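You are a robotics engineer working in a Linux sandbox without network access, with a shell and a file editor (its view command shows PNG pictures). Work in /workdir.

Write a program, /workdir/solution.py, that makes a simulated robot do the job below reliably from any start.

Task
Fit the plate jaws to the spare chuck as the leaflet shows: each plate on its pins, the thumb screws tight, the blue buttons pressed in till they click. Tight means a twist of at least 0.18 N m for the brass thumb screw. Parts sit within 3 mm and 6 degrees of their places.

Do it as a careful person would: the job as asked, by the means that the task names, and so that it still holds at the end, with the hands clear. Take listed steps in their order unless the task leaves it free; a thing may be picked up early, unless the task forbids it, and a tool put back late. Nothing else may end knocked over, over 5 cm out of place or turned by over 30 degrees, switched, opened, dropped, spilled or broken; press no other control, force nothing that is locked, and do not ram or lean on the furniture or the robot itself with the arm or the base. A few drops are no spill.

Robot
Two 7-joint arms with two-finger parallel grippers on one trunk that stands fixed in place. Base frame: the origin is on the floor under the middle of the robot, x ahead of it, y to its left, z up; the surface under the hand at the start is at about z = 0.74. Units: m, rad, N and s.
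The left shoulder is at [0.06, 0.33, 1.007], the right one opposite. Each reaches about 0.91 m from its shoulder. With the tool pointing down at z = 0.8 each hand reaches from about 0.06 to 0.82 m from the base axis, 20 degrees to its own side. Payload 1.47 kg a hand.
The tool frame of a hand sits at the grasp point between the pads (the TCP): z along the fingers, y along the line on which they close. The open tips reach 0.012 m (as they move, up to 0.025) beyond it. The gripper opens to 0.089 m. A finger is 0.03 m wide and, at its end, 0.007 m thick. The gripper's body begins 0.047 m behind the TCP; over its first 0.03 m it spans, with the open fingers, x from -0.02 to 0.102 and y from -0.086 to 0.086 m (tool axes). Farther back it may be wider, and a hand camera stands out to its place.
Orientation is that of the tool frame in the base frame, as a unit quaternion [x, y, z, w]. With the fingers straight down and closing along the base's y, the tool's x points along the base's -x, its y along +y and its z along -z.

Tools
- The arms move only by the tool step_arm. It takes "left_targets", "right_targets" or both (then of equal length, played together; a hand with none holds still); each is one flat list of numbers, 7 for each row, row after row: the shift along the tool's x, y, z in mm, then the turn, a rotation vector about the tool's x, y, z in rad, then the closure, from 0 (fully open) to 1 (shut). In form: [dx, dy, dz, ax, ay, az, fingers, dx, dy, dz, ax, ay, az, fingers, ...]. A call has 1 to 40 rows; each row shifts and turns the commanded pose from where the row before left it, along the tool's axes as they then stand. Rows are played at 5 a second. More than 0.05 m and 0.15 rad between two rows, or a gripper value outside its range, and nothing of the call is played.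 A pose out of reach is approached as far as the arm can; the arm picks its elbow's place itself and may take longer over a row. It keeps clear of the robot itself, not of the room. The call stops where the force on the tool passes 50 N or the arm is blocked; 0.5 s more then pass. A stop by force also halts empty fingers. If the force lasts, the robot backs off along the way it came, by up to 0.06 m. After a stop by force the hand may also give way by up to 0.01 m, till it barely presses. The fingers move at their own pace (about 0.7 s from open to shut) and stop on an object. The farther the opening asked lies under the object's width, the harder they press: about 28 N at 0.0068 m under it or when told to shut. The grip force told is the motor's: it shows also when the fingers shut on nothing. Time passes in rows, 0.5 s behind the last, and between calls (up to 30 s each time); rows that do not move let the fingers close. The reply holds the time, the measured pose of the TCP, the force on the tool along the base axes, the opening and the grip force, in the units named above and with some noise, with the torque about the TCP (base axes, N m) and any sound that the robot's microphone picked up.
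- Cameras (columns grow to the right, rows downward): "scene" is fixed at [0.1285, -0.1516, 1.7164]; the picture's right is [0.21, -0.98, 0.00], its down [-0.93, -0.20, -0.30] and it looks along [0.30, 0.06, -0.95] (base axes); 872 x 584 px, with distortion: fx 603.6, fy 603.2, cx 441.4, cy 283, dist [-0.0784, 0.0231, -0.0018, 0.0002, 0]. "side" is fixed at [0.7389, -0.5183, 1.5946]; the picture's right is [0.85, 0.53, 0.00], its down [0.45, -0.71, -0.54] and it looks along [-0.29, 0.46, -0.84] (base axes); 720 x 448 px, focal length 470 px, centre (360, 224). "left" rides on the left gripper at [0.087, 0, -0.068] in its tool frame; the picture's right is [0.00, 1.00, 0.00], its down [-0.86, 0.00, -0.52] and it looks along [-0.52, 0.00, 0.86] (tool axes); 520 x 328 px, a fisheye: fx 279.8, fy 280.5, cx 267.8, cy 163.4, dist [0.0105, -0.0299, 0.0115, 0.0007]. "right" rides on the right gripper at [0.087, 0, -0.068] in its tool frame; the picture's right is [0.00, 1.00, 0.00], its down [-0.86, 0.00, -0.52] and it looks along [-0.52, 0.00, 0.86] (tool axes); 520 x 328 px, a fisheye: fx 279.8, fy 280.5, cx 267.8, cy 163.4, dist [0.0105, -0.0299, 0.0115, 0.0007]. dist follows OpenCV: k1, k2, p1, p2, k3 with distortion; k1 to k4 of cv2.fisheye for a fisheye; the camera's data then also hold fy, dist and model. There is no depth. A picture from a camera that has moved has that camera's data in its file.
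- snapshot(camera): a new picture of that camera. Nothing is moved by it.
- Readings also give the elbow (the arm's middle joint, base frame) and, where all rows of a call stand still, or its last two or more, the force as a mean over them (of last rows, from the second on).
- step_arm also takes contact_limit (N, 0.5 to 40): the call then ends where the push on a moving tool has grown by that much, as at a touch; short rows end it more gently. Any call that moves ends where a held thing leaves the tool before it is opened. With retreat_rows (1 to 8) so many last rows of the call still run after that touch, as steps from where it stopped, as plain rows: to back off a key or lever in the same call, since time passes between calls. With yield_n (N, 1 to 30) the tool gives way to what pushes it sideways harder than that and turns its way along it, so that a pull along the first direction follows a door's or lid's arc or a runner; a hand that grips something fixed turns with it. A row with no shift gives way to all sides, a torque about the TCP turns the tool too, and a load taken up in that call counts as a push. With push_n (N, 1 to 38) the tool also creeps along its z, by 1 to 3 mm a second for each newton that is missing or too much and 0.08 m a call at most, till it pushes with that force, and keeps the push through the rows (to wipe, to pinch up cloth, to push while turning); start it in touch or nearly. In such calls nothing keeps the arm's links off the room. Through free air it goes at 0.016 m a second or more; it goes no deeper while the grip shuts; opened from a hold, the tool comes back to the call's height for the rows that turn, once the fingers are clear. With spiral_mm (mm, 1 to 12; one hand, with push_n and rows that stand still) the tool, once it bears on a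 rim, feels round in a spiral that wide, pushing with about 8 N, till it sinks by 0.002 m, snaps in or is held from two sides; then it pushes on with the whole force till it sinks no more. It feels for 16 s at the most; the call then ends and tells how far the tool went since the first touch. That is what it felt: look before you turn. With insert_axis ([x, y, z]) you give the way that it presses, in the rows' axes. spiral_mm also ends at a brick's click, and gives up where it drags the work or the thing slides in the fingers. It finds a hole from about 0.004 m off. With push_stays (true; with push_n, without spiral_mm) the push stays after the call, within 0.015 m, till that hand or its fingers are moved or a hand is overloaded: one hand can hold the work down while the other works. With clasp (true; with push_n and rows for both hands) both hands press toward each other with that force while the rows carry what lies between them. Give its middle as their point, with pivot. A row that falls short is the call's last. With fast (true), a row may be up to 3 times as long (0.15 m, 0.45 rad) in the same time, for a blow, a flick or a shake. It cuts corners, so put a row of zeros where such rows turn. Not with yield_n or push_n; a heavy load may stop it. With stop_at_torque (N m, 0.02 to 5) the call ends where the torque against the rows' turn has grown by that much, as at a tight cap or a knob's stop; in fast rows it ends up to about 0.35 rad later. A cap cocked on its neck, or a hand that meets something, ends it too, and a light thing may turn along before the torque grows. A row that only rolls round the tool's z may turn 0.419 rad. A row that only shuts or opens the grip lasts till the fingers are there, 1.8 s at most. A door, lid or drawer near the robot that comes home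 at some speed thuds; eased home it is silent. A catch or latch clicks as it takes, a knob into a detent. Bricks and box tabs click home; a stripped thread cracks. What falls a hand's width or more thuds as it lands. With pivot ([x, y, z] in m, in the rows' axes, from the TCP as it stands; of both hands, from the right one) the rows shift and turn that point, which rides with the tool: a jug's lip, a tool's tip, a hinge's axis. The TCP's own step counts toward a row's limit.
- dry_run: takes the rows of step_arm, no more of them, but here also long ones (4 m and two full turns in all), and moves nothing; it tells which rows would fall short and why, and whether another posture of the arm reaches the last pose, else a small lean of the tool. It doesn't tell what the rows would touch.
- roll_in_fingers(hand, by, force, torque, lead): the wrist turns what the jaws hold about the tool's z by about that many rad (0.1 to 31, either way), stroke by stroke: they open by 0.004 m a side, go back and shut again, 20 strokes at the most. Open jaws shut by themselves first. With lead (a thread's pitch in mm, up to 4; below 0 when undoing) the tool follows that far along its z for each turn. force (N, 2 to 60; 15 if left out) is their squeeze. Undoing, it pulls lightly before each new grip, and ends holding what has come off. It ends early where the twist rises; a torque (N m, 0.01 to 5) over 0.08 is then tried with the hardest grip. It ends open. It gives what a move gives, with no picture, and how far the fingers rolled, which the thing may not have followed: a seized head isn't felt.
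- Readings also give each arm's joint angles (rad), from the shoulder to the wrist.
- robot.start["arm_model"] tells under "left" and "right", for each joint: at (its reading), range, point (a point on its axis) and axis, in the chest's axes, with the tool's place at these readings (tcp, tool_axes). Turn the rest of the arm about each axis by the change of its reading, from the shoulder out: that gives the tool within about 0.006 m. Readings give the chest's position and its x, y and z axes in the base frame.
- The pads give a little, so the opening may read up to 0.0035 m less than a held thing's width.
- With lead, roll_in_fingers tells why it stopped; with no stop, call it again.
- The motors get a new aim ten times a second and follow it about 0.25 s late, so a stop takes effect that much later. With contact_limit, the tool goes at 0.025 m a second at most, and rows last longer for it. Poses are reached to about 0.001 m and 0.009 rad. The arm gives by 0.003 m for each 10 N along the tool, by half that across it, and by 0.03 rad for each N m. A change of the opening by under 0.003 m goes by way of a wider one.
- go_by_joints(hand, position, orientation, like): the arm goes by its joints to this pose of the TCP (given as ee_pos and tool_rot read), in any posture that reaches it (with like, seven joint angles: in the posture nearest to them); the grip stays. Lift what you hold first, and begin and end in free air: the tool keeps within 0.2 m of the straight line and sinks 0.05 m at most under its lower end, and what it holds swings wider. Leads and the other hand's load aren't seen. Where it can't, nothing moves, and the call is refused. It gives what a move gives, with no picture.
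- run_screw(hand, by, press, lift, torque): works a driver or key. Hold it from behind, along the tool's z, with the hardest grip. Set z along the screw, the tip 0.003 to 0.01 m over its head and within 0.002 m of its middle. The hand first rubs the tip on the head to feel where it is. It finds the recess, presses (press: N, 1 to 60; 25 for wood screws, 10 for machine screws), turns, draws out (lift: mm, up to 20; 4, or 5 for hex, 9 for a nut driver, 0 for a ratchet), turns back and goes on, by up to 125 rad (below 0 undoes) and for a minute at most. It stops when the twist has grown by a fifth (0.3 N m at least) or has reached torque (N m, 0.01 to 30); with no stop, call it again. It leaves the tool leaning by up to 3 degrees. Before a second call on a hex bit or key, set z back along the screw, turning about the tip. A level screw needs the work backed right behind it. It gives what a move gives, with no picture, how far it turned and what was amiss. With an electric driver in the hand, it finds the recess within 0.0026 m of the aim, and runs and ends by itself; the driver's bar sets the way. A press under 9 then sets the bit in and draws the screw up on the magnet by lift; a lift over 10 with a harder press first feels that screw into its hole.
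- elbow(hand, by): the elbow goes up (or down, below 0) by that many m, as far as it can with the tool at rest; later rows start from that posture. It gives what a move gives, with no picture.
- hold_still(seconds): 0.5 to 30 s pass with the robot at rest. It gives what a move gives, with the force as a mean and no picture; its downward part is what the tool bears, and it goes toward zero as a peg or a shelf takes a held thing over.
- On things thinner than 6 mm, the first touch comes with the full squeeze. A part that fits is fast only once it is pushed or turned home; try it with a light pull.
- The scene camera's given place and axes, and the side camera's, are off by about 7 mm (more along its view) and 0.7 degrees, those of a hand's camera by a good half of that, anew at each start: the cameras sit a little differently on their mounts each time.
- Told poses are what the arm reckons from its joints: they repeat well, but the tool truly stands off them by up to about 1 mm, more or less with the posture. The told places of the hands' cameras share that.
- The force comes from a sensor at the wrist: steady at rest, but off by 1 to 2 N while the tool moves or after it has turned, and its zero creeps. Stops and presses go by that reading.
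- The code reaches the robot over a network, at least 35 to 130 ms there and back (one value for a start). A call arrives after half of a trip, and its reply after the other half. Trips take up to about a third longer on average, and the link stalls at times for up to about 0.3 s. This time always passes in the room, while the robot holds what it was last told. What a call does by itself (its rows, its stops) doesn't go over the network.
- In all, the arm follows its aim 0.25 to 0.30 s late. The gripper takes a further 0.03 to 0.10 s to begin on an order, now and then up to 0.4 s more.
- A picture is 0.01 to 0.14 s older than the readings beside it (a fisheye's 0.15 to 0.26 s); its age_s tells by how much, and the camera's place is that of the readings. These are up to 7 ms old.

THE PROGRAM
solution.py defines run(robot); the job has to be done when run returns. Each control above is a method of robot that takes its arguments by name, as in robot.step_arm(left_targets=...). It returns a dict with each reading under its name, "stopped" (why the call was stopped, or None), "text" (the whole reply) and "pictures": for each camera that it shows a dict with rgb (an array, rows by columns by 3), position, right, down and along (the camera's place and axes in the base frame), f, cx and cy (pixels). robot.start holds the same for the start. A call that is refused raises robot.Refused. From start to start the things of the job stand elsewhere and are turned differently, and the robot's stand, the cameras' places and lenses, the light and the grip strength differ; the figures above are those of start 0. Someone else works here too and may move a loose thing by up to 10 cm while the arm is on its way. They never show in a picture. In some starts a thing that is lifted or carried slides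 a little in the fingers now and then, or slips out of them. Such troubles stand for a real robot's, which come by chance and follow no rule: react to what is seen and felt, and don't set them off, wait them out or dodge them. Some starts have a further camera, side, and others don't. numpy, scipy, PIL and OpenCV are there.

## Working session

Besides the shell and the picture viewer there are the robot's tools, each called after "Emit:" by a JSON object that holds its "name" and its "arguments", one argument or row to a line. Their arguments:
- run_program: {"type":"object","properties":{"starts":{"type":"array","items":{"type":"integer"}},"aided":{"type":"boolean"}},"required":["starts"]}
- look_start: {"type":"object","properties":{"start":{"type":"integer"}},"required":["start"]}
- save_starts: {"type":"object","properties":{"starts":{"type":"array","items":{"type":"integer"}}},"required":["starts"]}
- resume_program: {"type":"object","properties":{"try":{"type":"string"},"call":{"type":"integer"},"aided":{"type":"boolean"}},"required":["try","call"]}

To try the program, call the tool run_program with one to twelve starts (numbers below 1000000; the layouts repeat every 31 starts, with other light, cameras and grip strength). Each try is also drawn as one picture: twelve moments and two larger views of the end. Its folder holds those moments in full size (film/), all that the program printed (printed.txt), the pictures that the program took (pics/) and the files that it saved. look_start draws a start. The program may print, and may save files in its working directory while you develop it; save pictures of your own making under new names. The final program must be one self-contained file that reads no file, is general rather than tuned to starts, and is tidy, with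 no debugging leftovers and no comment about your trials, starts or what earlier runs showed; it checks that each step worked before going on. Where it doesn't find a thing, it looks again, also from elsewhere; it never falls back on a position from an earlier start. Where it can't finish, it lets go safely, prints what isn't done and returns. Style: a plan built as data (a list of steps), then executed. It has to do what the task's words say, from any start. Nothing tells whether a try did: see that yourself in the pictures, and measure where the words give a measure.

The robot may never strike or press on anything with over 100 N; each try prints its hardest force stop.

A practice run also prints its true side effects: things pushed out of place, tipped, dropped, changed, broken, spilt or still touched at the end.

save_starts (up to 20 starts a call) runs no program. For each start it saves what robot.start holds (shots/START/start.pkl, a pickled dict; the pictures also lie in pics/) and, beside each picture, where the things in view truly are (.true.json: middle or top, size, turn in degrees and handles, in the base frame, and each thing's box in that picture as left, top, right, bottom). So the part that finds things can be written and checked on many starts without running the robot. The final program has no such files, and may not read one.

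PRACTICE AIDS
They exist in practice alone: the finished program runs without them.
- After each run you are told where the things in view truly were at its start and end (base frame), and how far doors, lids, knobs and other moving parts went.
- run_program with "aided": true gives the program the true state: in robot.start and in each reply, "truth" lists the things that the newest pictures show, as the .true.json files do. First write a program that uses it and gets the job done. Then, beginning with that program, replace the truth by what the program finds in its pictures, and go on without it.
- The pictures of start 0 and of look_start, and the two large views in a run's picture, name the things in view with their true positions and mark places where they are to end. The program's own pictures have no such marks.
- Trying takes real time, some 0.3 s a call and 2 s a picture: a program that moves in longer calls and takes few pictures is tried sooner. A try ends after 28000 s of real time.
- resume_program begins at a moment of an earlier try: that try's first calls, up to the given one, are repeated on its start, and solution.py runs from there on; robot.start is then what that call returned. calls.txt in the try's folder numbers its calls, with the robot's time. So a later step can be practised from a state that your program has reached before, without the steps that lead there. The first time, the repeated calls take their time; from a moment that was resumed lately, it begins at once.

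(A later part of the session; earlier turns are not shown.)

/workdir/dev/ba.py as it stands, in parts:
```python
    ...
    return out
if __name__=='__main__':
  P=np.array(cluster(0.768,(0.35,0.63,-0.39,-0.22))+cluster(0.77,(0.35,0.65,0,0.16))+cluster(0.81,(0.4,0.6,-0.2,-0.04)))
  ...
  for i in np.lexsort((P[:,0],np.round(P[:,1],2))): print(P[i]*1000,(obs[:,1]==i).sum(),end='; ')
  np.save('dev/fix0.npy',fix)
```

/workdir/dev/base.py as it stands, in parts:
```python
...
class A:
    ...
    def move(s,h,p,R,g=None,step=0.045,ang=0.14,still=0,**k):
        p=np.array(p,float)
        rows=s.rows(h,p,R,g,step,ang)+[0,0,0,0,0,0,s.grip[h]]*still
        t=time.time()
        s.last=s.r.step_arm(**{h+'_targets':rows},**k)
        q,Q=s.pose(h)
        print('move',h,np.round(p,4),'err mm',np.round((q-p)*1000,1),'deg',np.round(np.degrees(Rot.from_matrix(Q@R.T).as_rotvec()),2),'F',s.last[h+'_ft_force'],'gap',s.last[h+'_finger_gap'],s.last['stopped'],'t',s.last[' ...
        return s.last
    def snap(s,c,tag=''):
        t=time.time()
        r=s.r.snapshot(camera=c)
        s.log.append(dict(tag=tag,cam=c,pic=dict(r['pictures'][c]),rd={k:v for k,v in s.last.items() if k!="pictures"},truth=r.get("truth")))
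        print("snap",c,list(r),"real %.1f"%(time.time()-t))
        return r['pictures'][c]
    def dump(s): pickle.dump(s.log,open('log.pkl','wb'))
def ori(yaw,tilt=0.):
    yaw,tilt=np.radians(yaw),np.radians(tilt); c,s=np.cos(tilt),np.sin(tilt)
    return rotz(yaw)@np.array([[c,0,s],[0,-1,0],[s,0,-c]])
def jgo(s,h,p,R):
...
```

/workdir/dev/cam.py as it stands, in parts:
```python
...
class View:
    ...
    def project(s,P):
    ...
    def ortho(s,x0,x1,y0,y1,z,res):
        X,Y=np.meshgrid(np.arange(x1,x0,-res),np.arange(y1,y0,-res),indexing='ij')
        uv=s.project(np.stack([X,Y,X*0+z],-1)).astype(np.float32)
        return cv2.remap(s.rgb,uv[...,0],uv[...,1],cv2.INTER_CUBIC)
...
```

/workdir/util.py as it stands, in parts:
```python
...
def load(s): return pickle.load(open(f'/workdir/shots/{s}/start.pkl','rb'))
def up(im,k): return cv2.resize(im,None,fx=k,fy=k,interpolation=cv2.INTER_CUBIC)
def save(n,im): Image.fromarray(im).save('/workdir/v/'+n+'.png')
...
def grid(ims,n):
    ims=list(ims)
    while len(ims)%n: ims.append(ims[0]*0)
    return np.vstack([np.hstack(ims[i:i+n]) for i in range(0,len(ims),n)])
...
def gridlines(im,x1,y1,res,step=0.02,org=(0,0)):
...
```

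View /workdir/v/a.png

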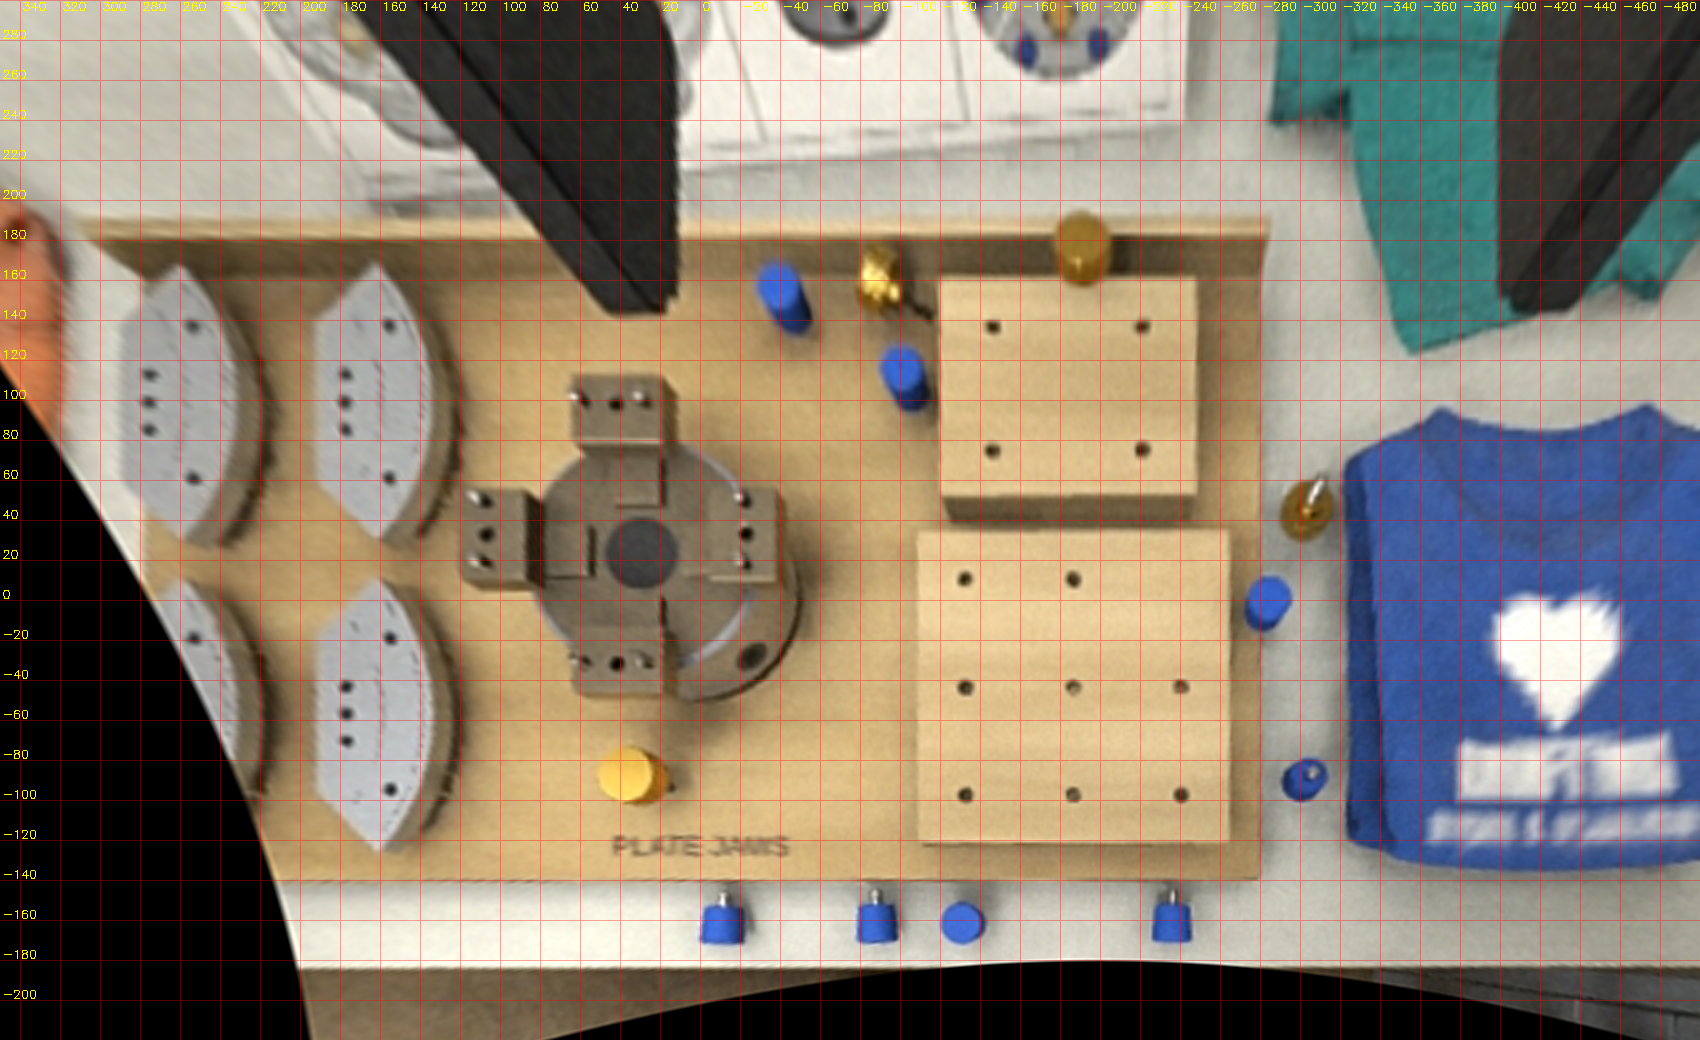

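View /workdir/v/b.png

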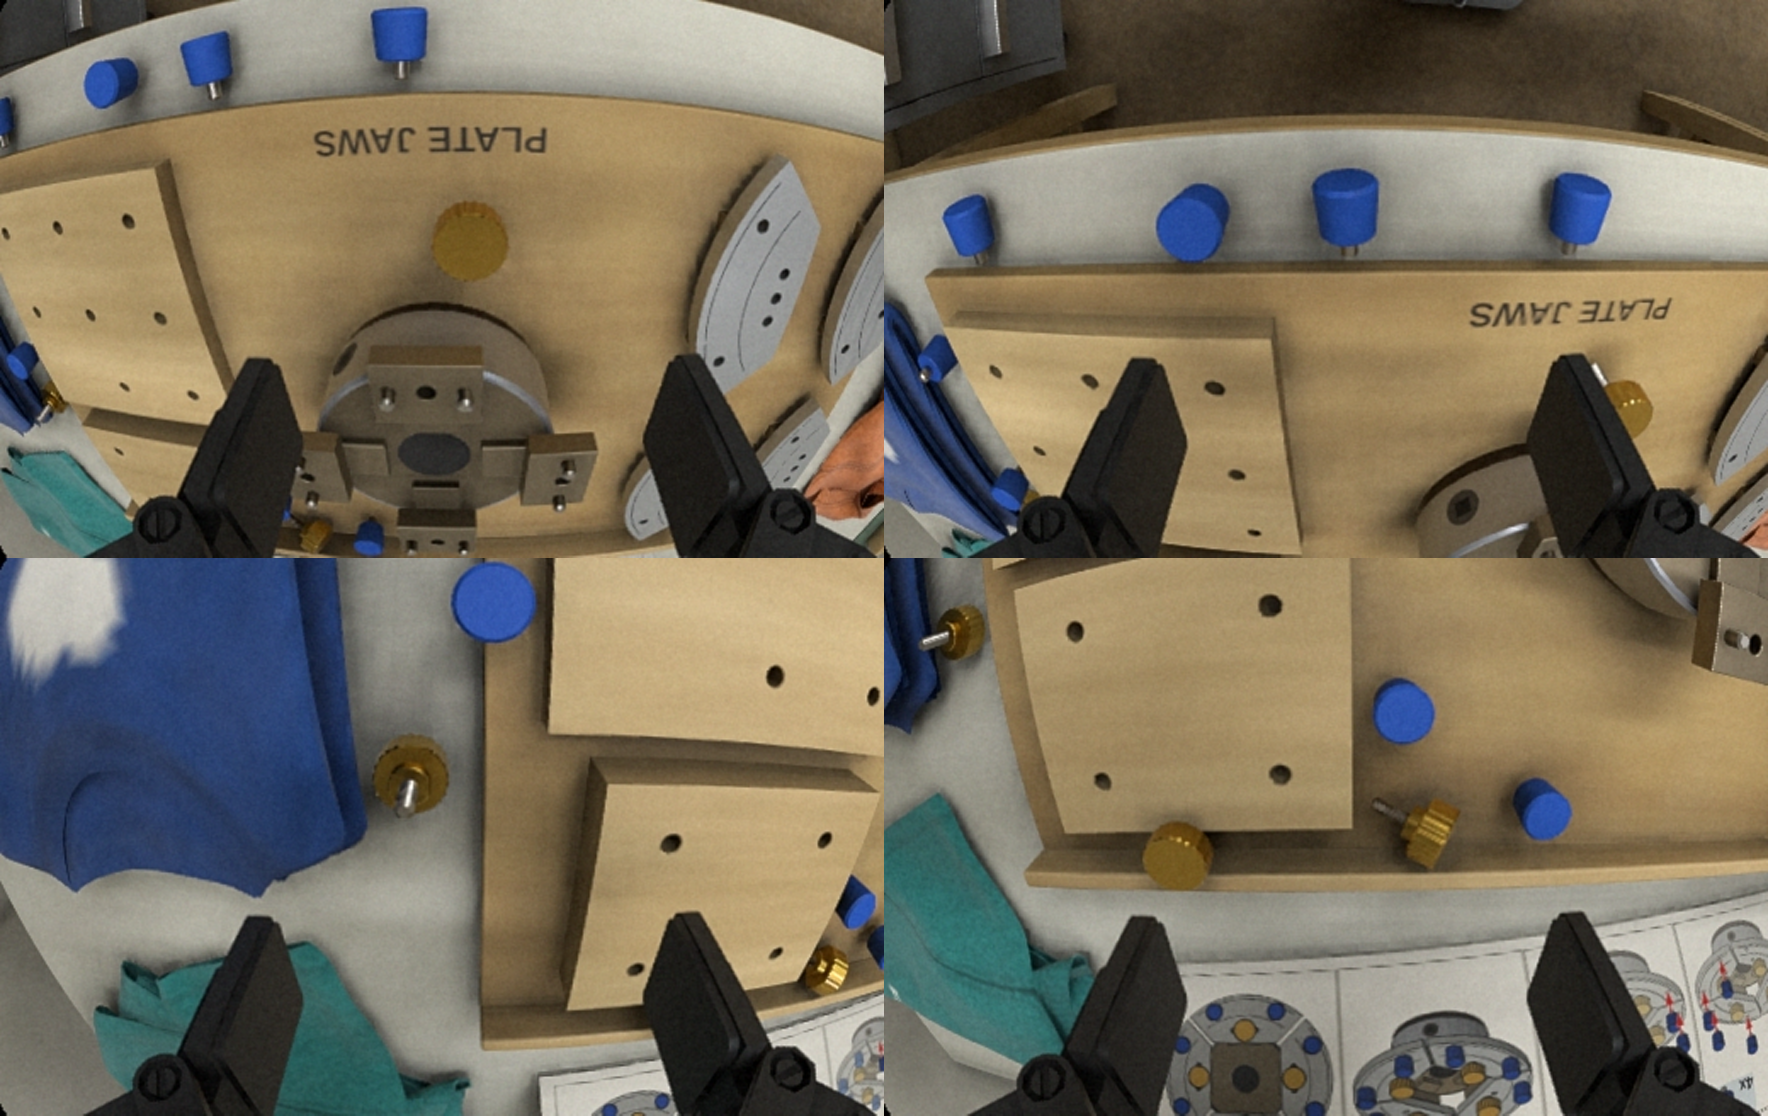

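```bash
cd /workdir; cat > dev/e3.py <<'E'
def run(robot):
    a=A(robot)
    a.jgo('left',[0.35,0.40,1.0],ori(-90))
    a.jgo('right',[0.45,-0.25,1.0],ori(90))
    for p,yaw,tilt in [((0.5,-0.30,0.93),90,40),((0.5,-0.25,0.86),90,75),((0.47,-0.40,0.82),90,70),((0.62,-0.33,0.85),90,70),((0.45,-0.25,0.95),90,60),((0.42,-0.06,0.91),90,110)]:
        a.move('right',p,ori(yaw,tilt),still=1); a.snap('right')
    a.move('left',(0.42,0.08,0.99),ori(0,0),still=1); a.snap('right')
    a.move('left',(0.42,0.08,0.99),ori(0,0),g=0.75,still=4); a.snap('right')
    a.move('left',(0.42,0.08,0.99),ori(90,0),g=0.75,still=1); a.snap('right'); a.snap('left')
    a.move('left',(0.42,0.08,0.99),ori(90,0),g=1,still=4); a.snap('right'); a.snap('left')
    a.move('left',(0.42,0.08,0.99),ori(90,0),g=0,still=4); a.snap('right'); a.snap('left')
    a.move('right',(0.42,-0.22,1.02),ori(90,120),still=1);a.snap('right')
    a.move('left',(0.42,0.08,0.99),ori(0,0),g=0,still=1); a.snap('right')
    a.move('left',[0.35,0.40,1.0],ori(-90))
    a.jgo('right',[0.50,-0.2,1.0],ori(90,0))
    a.move('right',(0.62,-0.2,1.0),ori(0,60),still=1);a.snap('right')
    a.move('right',(0.62,-0.05,1.0),ori(0,60),still=1);a.snap('right')
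    a.snap('scene'); a.snap('side')
    a.dump()
E
sed -i 's/^        print("snap".*$//' dev/base.py; cat dev/kin.py dev/base.py dev/e3.py > solution.py
```

```text
(no output)
```

Emit:
{"name": "run_program", "arguments": {
  "starts": [0]
}}

```text
start 0: the program ran to its end; ended at 46 s after 39 calls; force stops 0; side effects: none; picture: runs/006_start0/film.png
truly, at the start (base frame, m): aluminium jaw plate middle [0.423, 0.123, 0.765], turned -90.0 degrees; aluminium jaw plate middle [0.571, 0.123, 0.765], turned -90.0 degrees; aluminium jaw plate middle [0.423, 0.03, 0.765], turned -90.0 degrees; aluminium jaw plate middle [0.571, 0.03, 0.765], turned -90.0 degrees; brass thumb screw middle [0.633, -0.307, 0.769], turned 20.0 degrees; brass thumb screw middle [0.533, -0.419, 0.757], turned -9.0 degrees; brass thumb screw middle [0.629, -0.217, 0.761], turned 10.0 degrees; brass thumb screw middle [0.391, -0.1, 0.769], turned 16.0 degrees; blue rubber button middle [0.396, -0.418, 0.753], turned -109.0 degrees; blue rubber button middle [0.326, -0.124, 0.749], turned -88.0 degrees; blue rubber button middle [0.474, -0.394, 0.765], turned 41.0 degrees; blue rubber button middle [0.327, -0.351, 0.749], turned 83.0 degrees; blue rubber button middle [0.581, -0.223, 0.765], turned 161.0 degrees; blue rubber button middle [0.619, -0.166, 0.765], turned 134.0 degrees; blue rubber button middle [0.323, -0.248, 0.753], turned -6.0 degrees; blue rubber button middle [0.327, -0.202, 0.749], turned 87.0 degrees
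truly, at the end (base frame, m): aluminium jaw plate middle [0.423, 0.123, 0.765], turned -90.0 degrees; aluminium jaw plate middle [0.571, 0.123, 0.765], turned -90.0 degrees; aluminium jaw plate middle [0.423, 0.03, 0.765], turned -90.0 degrees; aluminium jaw plate middle [0.571, 0.03, 0.765], turned -90.0 degrees; brass thumb screw middle [0.633, -0.307, 0.769], turned 20.0 degrees; brass thumb screw middle [0.533, -0.419, 0.757], turned -9.0 degrees; brass thumb screw middle [0.629, -0.217, 0.761], turned 10.0 degrees; brass thumb screw middle [0.391, -0.1, 0.769], turned 16.0 degrees; blue rubber button middle [0.396, -0.418, 0.753], turned -109.0 degrees; blue rubber button middle [0.326, -0.124, 0.749], turned -88.0 degrees; blue rubber button middle [0.474, -0.394, 0.765], turned 41.0 degrees; blue rubber button middle [0.327, -0.351, 0.749], turned 83.0 degrees; blue rubber button middle [0.581, -0.223, 0.765], turned 161.0 degrees; blue rubber button middle [0.619, -0.166, 0.765], turned 134.0 degrees; blue rubber button middle [0.323, -0.248, 0.753], turned -6.0 degrees; blue rubber button middle [0.327, -0.202, 0.749], turned 87.0 degrees
.85] err mm [-0.1  0.5  0.8] deg [ 0.08 -0.09  0.13] F [-1.7, 1.5, -2.4] gap 0.0888 None t 11.9 real 1.4 q [-0.199, 0.845, -0.278, 1.497, 1.203, 1.724, -2.461]
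move right [ 0.45 -0.25  0.95] err mm [-0.9 -0.3 -0.6] deg [-0.09 -0.04  0.07] F [-1.9, 1.3, -2.9] gap 0.0888 None t 13.9 real 1.7 q [0.019, -0.005, -0.326, 2.337, 0.988, 1.412, -2.368]
move right [ 0.42 -0.06  0.91] err mm [ 0.6 -0.1  0.3] deg [ 0.22  0.11 -0.27] F [-0.7, 1.7, -0.8] gap 0.0888 None t 16.2 real 1.5 q [0.105, 0.604, -0.068, 2.365, 1.696, 1.946, -2.951]
move left [0.42 0.08 0.99] err mm [0.2 1.2 0.7] deg [-0.23 -0.34  0.  ] F [-0.8, 0.1, 0.0] gap 0.0888 None t 20.3 real 3.4 q [-0.363, -0.211, 0.904, 2.108, 0.178, 1.162, 0.459]
move left [0.42 0.08 0.99] err mm [ 0.   0.2 -0.6] deg [0.34 0.34 0.  ] F [-0.6, 0.2, 0.2] gap 0.0216 None t 22.0 real 1.0 q [-0.367, -0.188, 0.915, 2.094, 0.161, 1.175, 0.475]
move left [0.42 0.08 0.99] err mm [0.2 0.7 0.7] deg [-0.08 -0.08  0.16] F [-0.3, 0.1, 0.4] gap 0.0216 None t 25.2 real 2.5 q [-0.658, -0.328, 1.143, 2.094, 0.321, 1.203, 1.918]
move left [0.42 0.08 0.99] err mm [ 0.4 -0.3  0.5] deg [-0.08 -0.08  0.16] F [-0.6, 0.2, 0.2] gap 0.0 None t 27.0 real 1.4 q [-0.661, -0.325, 1.148, 2.093, 0.319, 1.201, 1.922]
move left [0.42 0.08 0.99] err mm [-0.7 -0.3 -0.8] deg [ 0.16 -0.   -0.16] F [-0.4, 0.1, 0.3] gap 0.0888 None t 28.7 real 1.0 q [-0.66, -0.325, 1.15, 2.096, 0.316, 1.201, 1.92]
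move right [ 0.42 -0.22  1.02] err mm [0.7 0.1 0.5] deg [ 0.02 -0.03  0.11] F [-0.4, 2.0, -0.2] gap 0.0888 None t 30.7 real 1.2 q [-0.178, 0.435, -0.225, 2.363, 1.431, 2.278, -2.752]
move left [0.42 0.08 0.99] err mm [1.  0.  0.6] deg [-0.11  0.   -0.23] F [-0.6, 0.1, 0.4] gap 0.0888 None t 33.9 real 2.4 q [-0.353, -0.195, 0.897, 2.1, 0.168, 1.168, 0.466]
move left [0.35 0.4  1.  ] err mm [-0.7 -0.4  0.5] deg [0.08 0.08 0.16] F [-0.5, -0.1, 0.4] gap 0.0888 None t 37.8 real 2.5 q [-0.192, -0.623, -0.035, 2.496, -0.023, 1.269, -1.782]
jgo right [ 0.5 -0.2  1. ] [ 0.29 -0.06  0.    2.01 -0.    1.19 -1.28] 0.0000 -> [0.3, -0.052, -0.014, 2.005, 0.002, 1.19, -1.286] err [ 0.6  0.1 -0.2] None t 40.3 real 2.4
move right [ 0.62 -0.2   1.  ] err mm [-0.4  0.1  0.6] deg [-0.04  0.1  -0.16] F [-1.4, 0.4, -6.0] gap 0.0888 None t 44.0 real 2.7 q [-1.412, -0.351, 1.679, 2.478, 0.143, -0.365, 0.304]
move right [ 0.62 -0.05  1.  ] err mm [-0.7 -0.1  0. ] deg [ 0.06 -0.26 -0.1 ] F [-1.3, 0.4, -5.9] gap 0.0888 None t 45.7 real 1.3 q [-1.323, -0.702, 1.798, 2.224, 0.326, -0.117, 0.518]
```

```bash
cd /workdir; cat > /tmp/a.py <<'E'
import sys; sys.path[:0]=['dev','.']
from util import *; from cam import *
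fix=np.load('dev/fix0.npy')
L=pickle.load(open('runs/006_start0/log.pkl','rb'))
print([(i,l['cam']) for i,l in enumerate(L)])
def plane(l,o,eu,ev,u0,u1,v0,v1,res,step):
    v=View(l['pic'],fix); U,W=np.meshgrid(np.arange(u0,u1,res),np.arange(v1,v0,-res))
    uv=v.project(np.array(o)+U[...,None]*np.array(eu)+W[...,None]*np.array(ev)).astype(np.float32)
    im=cv2.remap(v.rgb,uv[...,0],uv[...,1],cv2.INTER_CUBIC); im=(255*(im/255.)**0.6).astype(np.uint8); ov=im.copy()
    for x in np.arange(-1,1,step):
        c=int(round((x-u0)/res)); r=int(round((v1-x)/res))
        cv2.line(ov,(c,0),(c,5000),(255,0,0),1); cv2.line(ov,(0,r),(5000,r),(255,0,0),1)
        for i in (im,ov): cv2.putText(i,'%d'%round(x*1000),(c+2,10),0,0.35,(0,0,255),1); cv2.putText(i,'%d'%round(x*1000),(2,r-2),0,0.35,(0,0,255),1)
    return cv2.addWeighted(im,0.7,ov,0.3,0)
if __name__=='__main__':
  ims=[]
  for i,dy in ((6,-0.047),(7,-0.014),(8,-0.015),(12,-0.015)):
    o=np.array(L[i]['rd']['left_ee_pos'])+[0,dy,0]
    ims.append(plane(L[i],o,[1,0,0],[0,0,1],-0.08,0.12,-0.03,0.1,0.00025,0.01))
  save('a',grid(ims,2))
  save('b',grid([up(L[i]['pic']['rgb'],1.6) for i in (1,2,14,15)],2))
  save('c',grid([up(L[i]['pic']['rgb'][::-1,::-1],1.7) for i in (16,17)],2))
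E
python3 /tmp/a.py
```

```text
[(0, 'right'), (1, 'right'), (2, 'right'), (3, 'right'), (4, 'right'), (5, 'right'), (6, 'right'), (7, 'right'), (8, 'right'), (9, 'left'), (10, 'right'), (11, 'left'), (12, 'right'), (13, 'left'), (14, 'right'), (15, 'right'), (16, 'right'), (17, 'right'), (18, 'scene'), (19, 'side')]
```

View /workdir/v/a.png

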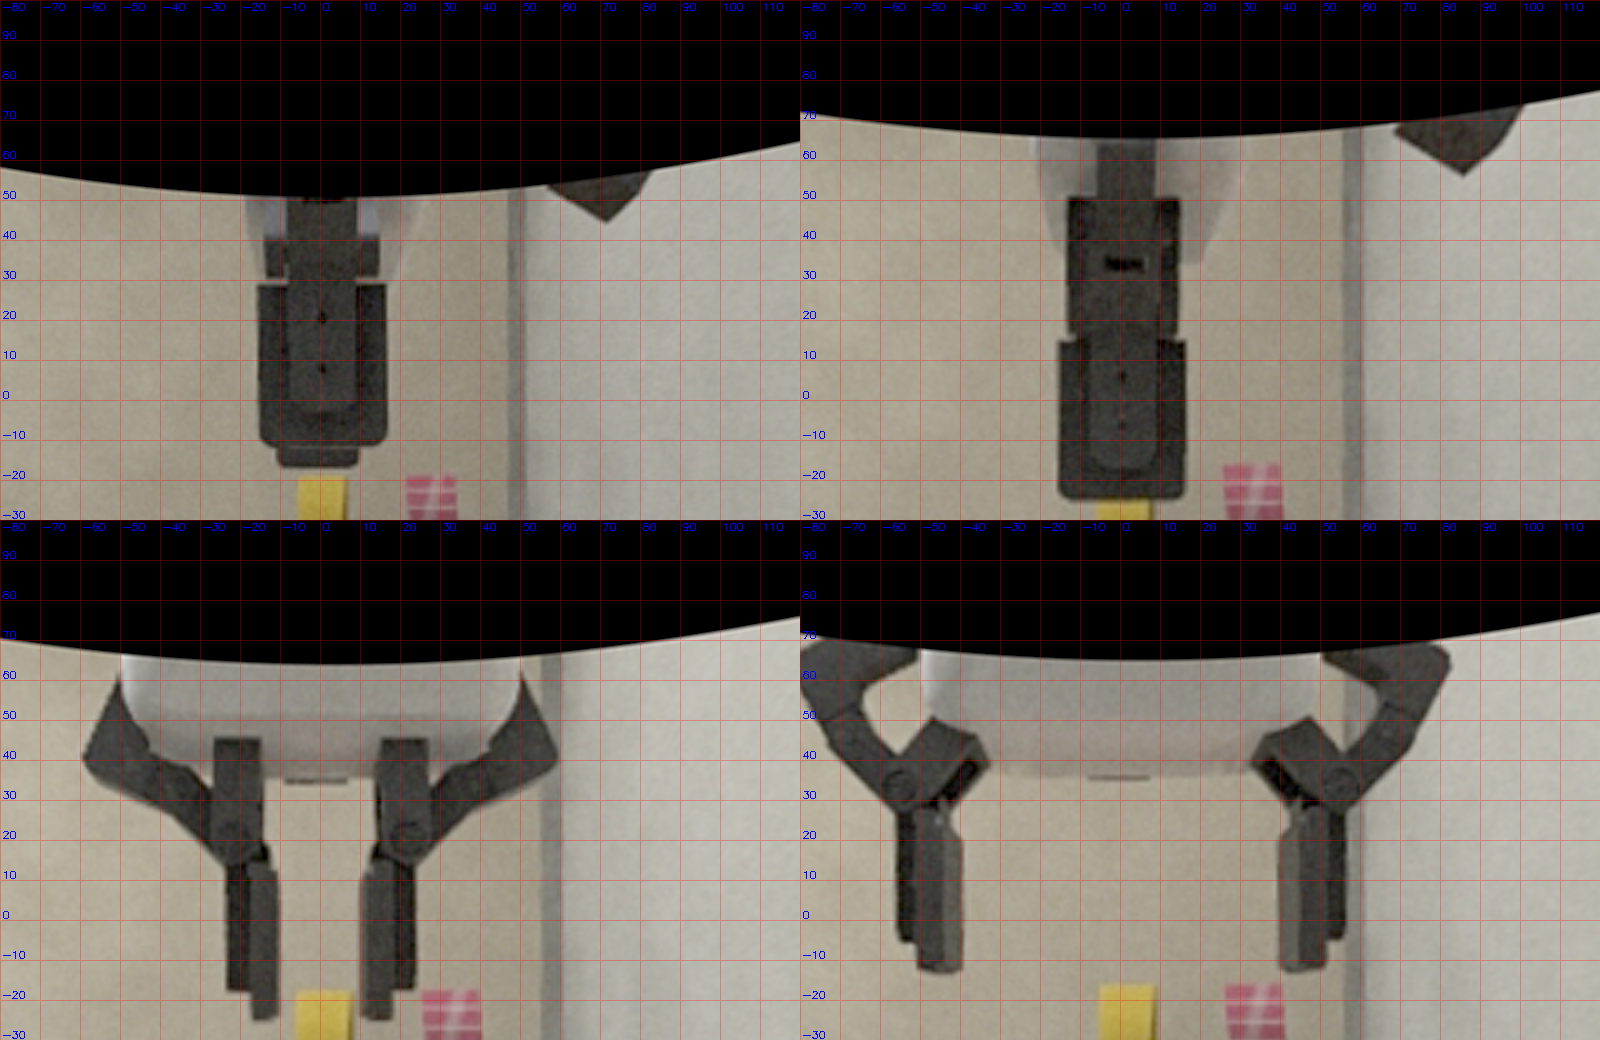

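View /workdir/v/b.png

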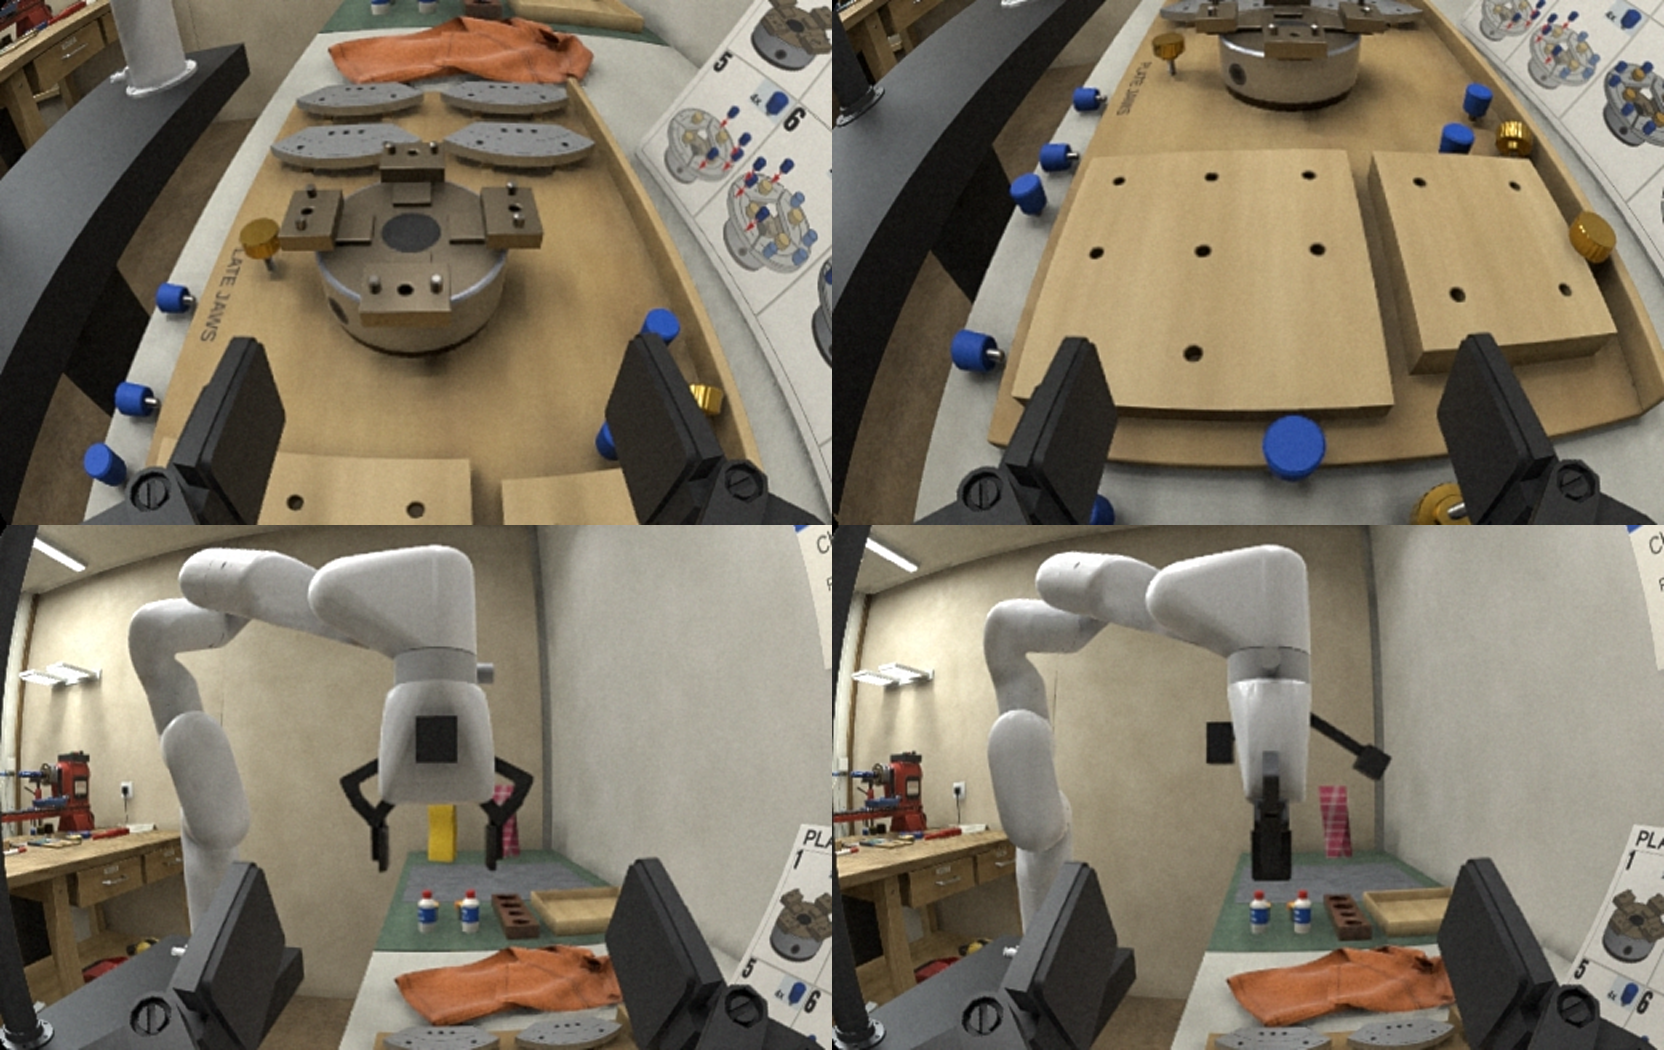

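View /workdir/v/c.png

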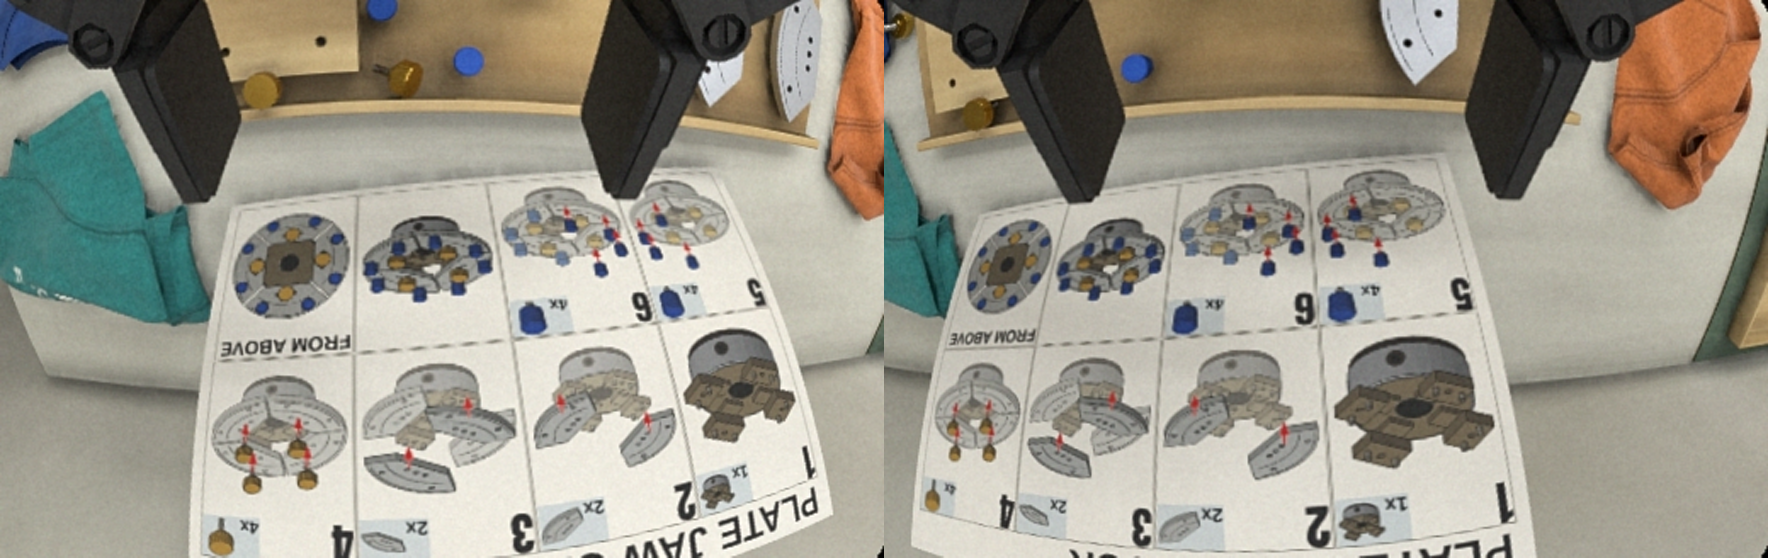

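```bash
cd /workdir; cp /tmp/a.py dev/planeview.py; cat > /tmp/b.py <<'E'
import sys; sys.path[:0]=['dev','.']
from planeview import *
o=np.array(L[15]['rd']['left_ee_pos'])
a=plane(L[15],o,[1,0,0],[0,0,1],-0.16,0.12,-0.03,0.30,0.0004,0.02)
org=(0.4854,-0.1149)
def orth(l,x0,x1,y0,y1,z,res,step=0.02): 
    return gridlines(View(l['pic'],fix).ortho(x0+org[0],x1+org[0],y0+org[1],y1+org[1],z,res),x1+org[0],y1+org[1],res,step,org)
L2=pickle.load(open('runs/004_start0/log.pkl','rb'))
b=orth(L2[2],-0.08,0.085,-0.08,0.08,0.812,0.0002,0.01)
h=min(len(a),len(b)); save('a',np.hstack([a[:h],b[:h]]))
# leaflet plane by matching two views
s=cv2.SIFT_create(); 
import itertools
pics=[L[16]['pic'],L[17]['pic'],pickle.load(open('runs/005_start0/log.pkl','rb'))[11]['pic']]
Ps=[]
for p1,p2 in itertools.combinations(pics,2):
  k1,d1=s.detectAndCompute(up(p1['rgb'],2),None); k2,d2=s.detectAndCompute(up(p2['rgb'],2),None)
  v1,v2=View(p1,fix),View(p2,fix)
  for m,n in cv2.BFMatcher().knnMatch(d1,d2,2):
    if m.distance<0.75*n.distance:
        r1=v1.ray((np.array(k1[m.queryIdx].pt)-.5)/2); r2=v2.ray((np.array(k2[m.trainIdx].pt)-.5)/2)
        t=np.linalg.lstsq(np.c_[r1,-r2],v2.p-v1.p,rcond=None)[0]; A,B=v1.p+t[0]*r1,v2.p+t[1]*r2
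        if np.linalg.norm(A-B)<0.0015 and t[0]>0.15 and A[0]>0.68 and A[2]>0.76 and abs(A[1]+0.13)<0.2: Ps.append((A+B)/2)
Ps=np.array(Ps); M=np.c_[np.ones(len(Ps)),Ps[:,1]-org[1],Ps[:,2]-0.74]
w=np.ones(len(Ps))
for i in range(10):
    c=np.linalg.lstsq(M*w[:,None],(Ps[:,0]-org[0])*w,rcond=None)[0]; r=M@c-Ps[:,0]+org[0]; w=1/(1+(r/0.003)**2)
print(len(Ps),c,np.median(abs(r)),Ps.min(0),Ps.max(0))
eu=np.array([-c[1],-1,0]); eu/=np.linalg.norm(eu); n=np.array([1,-c[1],-c[2]]); ev=np.cross(n,eu); ev/=np.linalg.norm(ev); ev*=np.sign(ev[2])
save('b',plane(dict(pic=pics[0]),[org[0]+c[0],org[1],0.74],eu,ev,-0.2,0.26,-0.01,0.33,0.00035,0.1))
E
python3 /tmp/b.py
```

```text
[(0, 'right'), (1, 'right'), (2, 'right'), (3, 'right'), (4, 'right'), (5, 'right'), (6, 'right'), (7, 'right'), (8, 'right'), (9, 'left'), (10, 'right'), (11, 'left'), (12, 'right'), (13, 'left'), (14, 'right'), (15, 'right'), (16, 'right'), (17, 'right'), (18, 'scene'), (19, 'side')]
1076 [ 0.22061186 -0.09804611  0.58235633] 0.0008440709419155756 [ 0.71400431 -0.32827273  0.76238693] [0.85807476 0.06388078 1.00586857]
```

View /workdir/v/a.png

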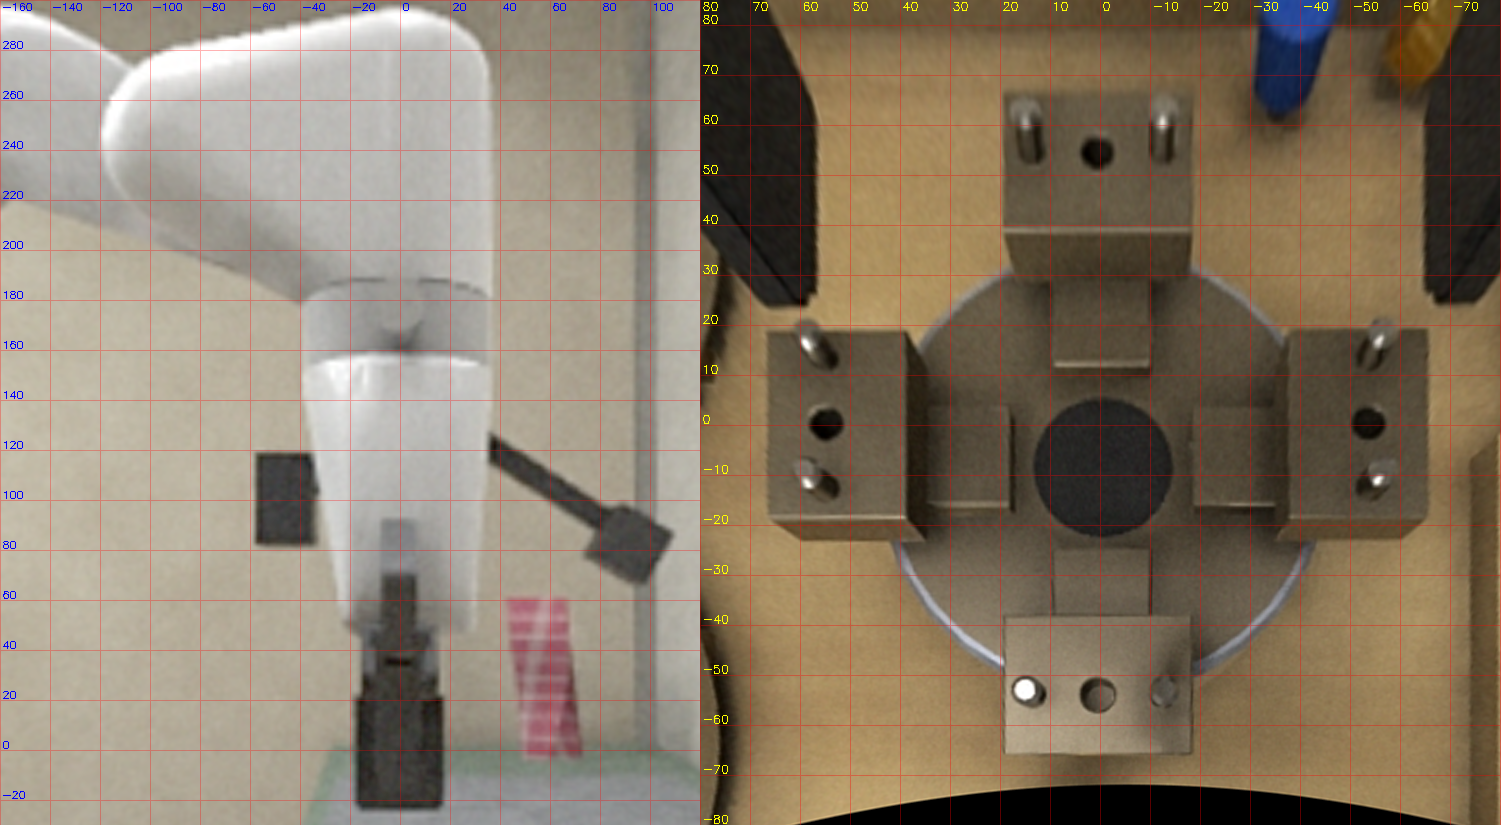

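View /workdir/v/b.png

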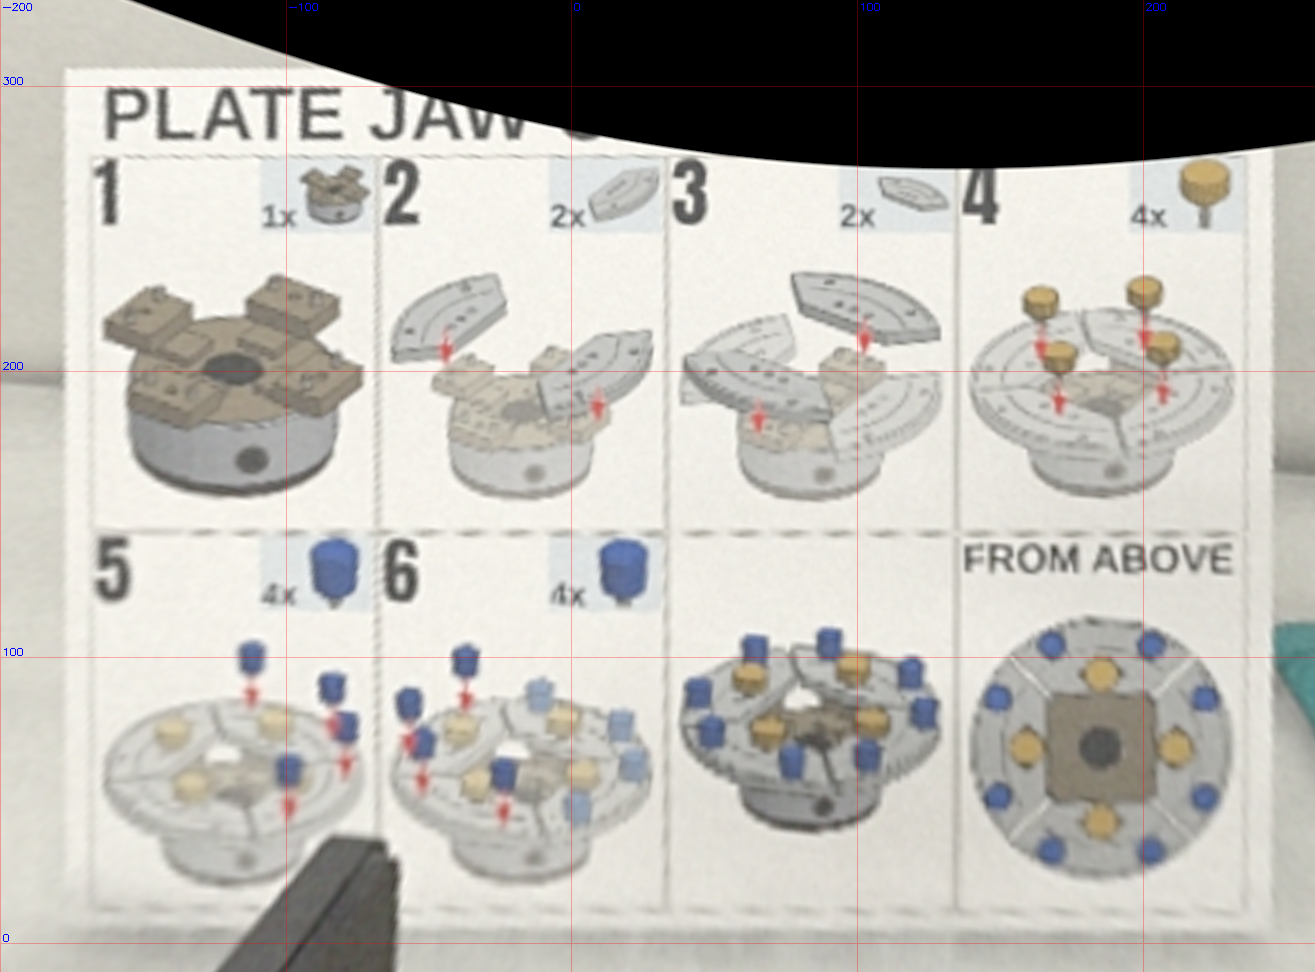

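```bash
cd /workdir; cat >> dev/base.py <<'E'
def raw(s,h,rows,name='',**k):
    s.last=r=s.r.step_arm(**{h+'_targets':[float(x) for x in np.ravel(rows)]},**k); s.show(h,name); return r
def show(s,h,name=''):
    r=s.last; extra=[l for l in r['text'].split('\n') if not l.startswith(('left','right','chest','t:'))]
    print(name,np.round(np.array(r[h+'_ee_pos'])*1000,1),'F',r[h+'_ft_force'],'T',r[h+'_ft_torque'],'gap',r[h+'_finger_gap'],r[h+'_gripper_force'],r['stopped'],'t',r['t'],extra,{k:v for k,v in r.items() if not k.startswith(('left','right','chest')) and k not in('t','text','stopped','truth','pictures')})
def go(s,h,p,R,g=None,still=1,name='go',step=0.045,**k):
    rows=s.rows(h,np.array(p,float),R,g,step)+[0,0,0,0,0,0,s.grip[h]]*still
    return s.raw(h,rows,name+' '+str(np.round(np.array(p)*1000,1)),**k)
def grip(s,h,g):
    s.grip[h]=g; return s.raw(h,[0,0,0,0,0,0,g],'grip %.2f'%g)
A.raw=raw;A.show=show;A.go=go;A.gr=grip
E
cat > dev/e4.py <<'E'
def run(robot):
    a=A(robot); h='left'; C=np.array([0.4854,-0.1149,0])
    a.jgo('right',[0.35,-0.42,1.0],ori(90))
    a.jgo('left',[0.423,0.03,0.92],ori(0))
    a.go(h,[0.423,0.0296,0.83],ori(0),g=0.18)
    for i in range(2): a.raw(h,[0,0,0,0,0,0,0.18],'zero')
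    for i in range(3): a.raw(h,[0.3,0,0,0,0,0,0.18],'+0.3')
    for i in range(2): a.go(h,[0.423,0.0296,0.83],ori(0))
    for (x,y),ang in zip([(0.423,0.0296),(0.571,0.0296),(0.423,0.1226),(0.571,0.1226)],(0,-180,-90,90)):
        a.go(h,[x,y,0.85],ori(0),g=0.18)
        a.go(h,[x,y,0.7834],ori(0),step=0.02); a.gr(h,1)
        a.go(h,[x,y,0.86],ori(0),step=0.03); a.snap(h)
        u=np.array([np.cos(np.radians(ang-90)),np.sin(np.radians(ang-90)),0]); p=C+0.0675*u
        if ang==-180: a.go(h,(p+[x,y,0])/2+[0,0,0.86],ori(ang/2))
        a.go(h,p+[0,0,0.86],ori(ang)); a.go(h,p+[0,0,0.847],ori(ang),still=2); a.snap(h)
        a.go(h,p+[0,0,0.832],ori(ang),step=0.002,contact_limit=6)
        a.raw(h,[0,0,0,0,0,0,1]*2,'still'); a.snap(h)
        a.gr(h,0.25); a.go(h,p+[0,0,0.88],ori(ang)); a.snap(h)
        if ang==-180: a.go(h,p+[0,0,0.88],ori(ang/2))
    a.go(h,[0.35,0.35,1.0],ori(0))
    a.snap('scene'); a.dump()
E
cat dev/kin.py dev/base.py dev/e4.py > solution.py
```

```text
(no output)
```

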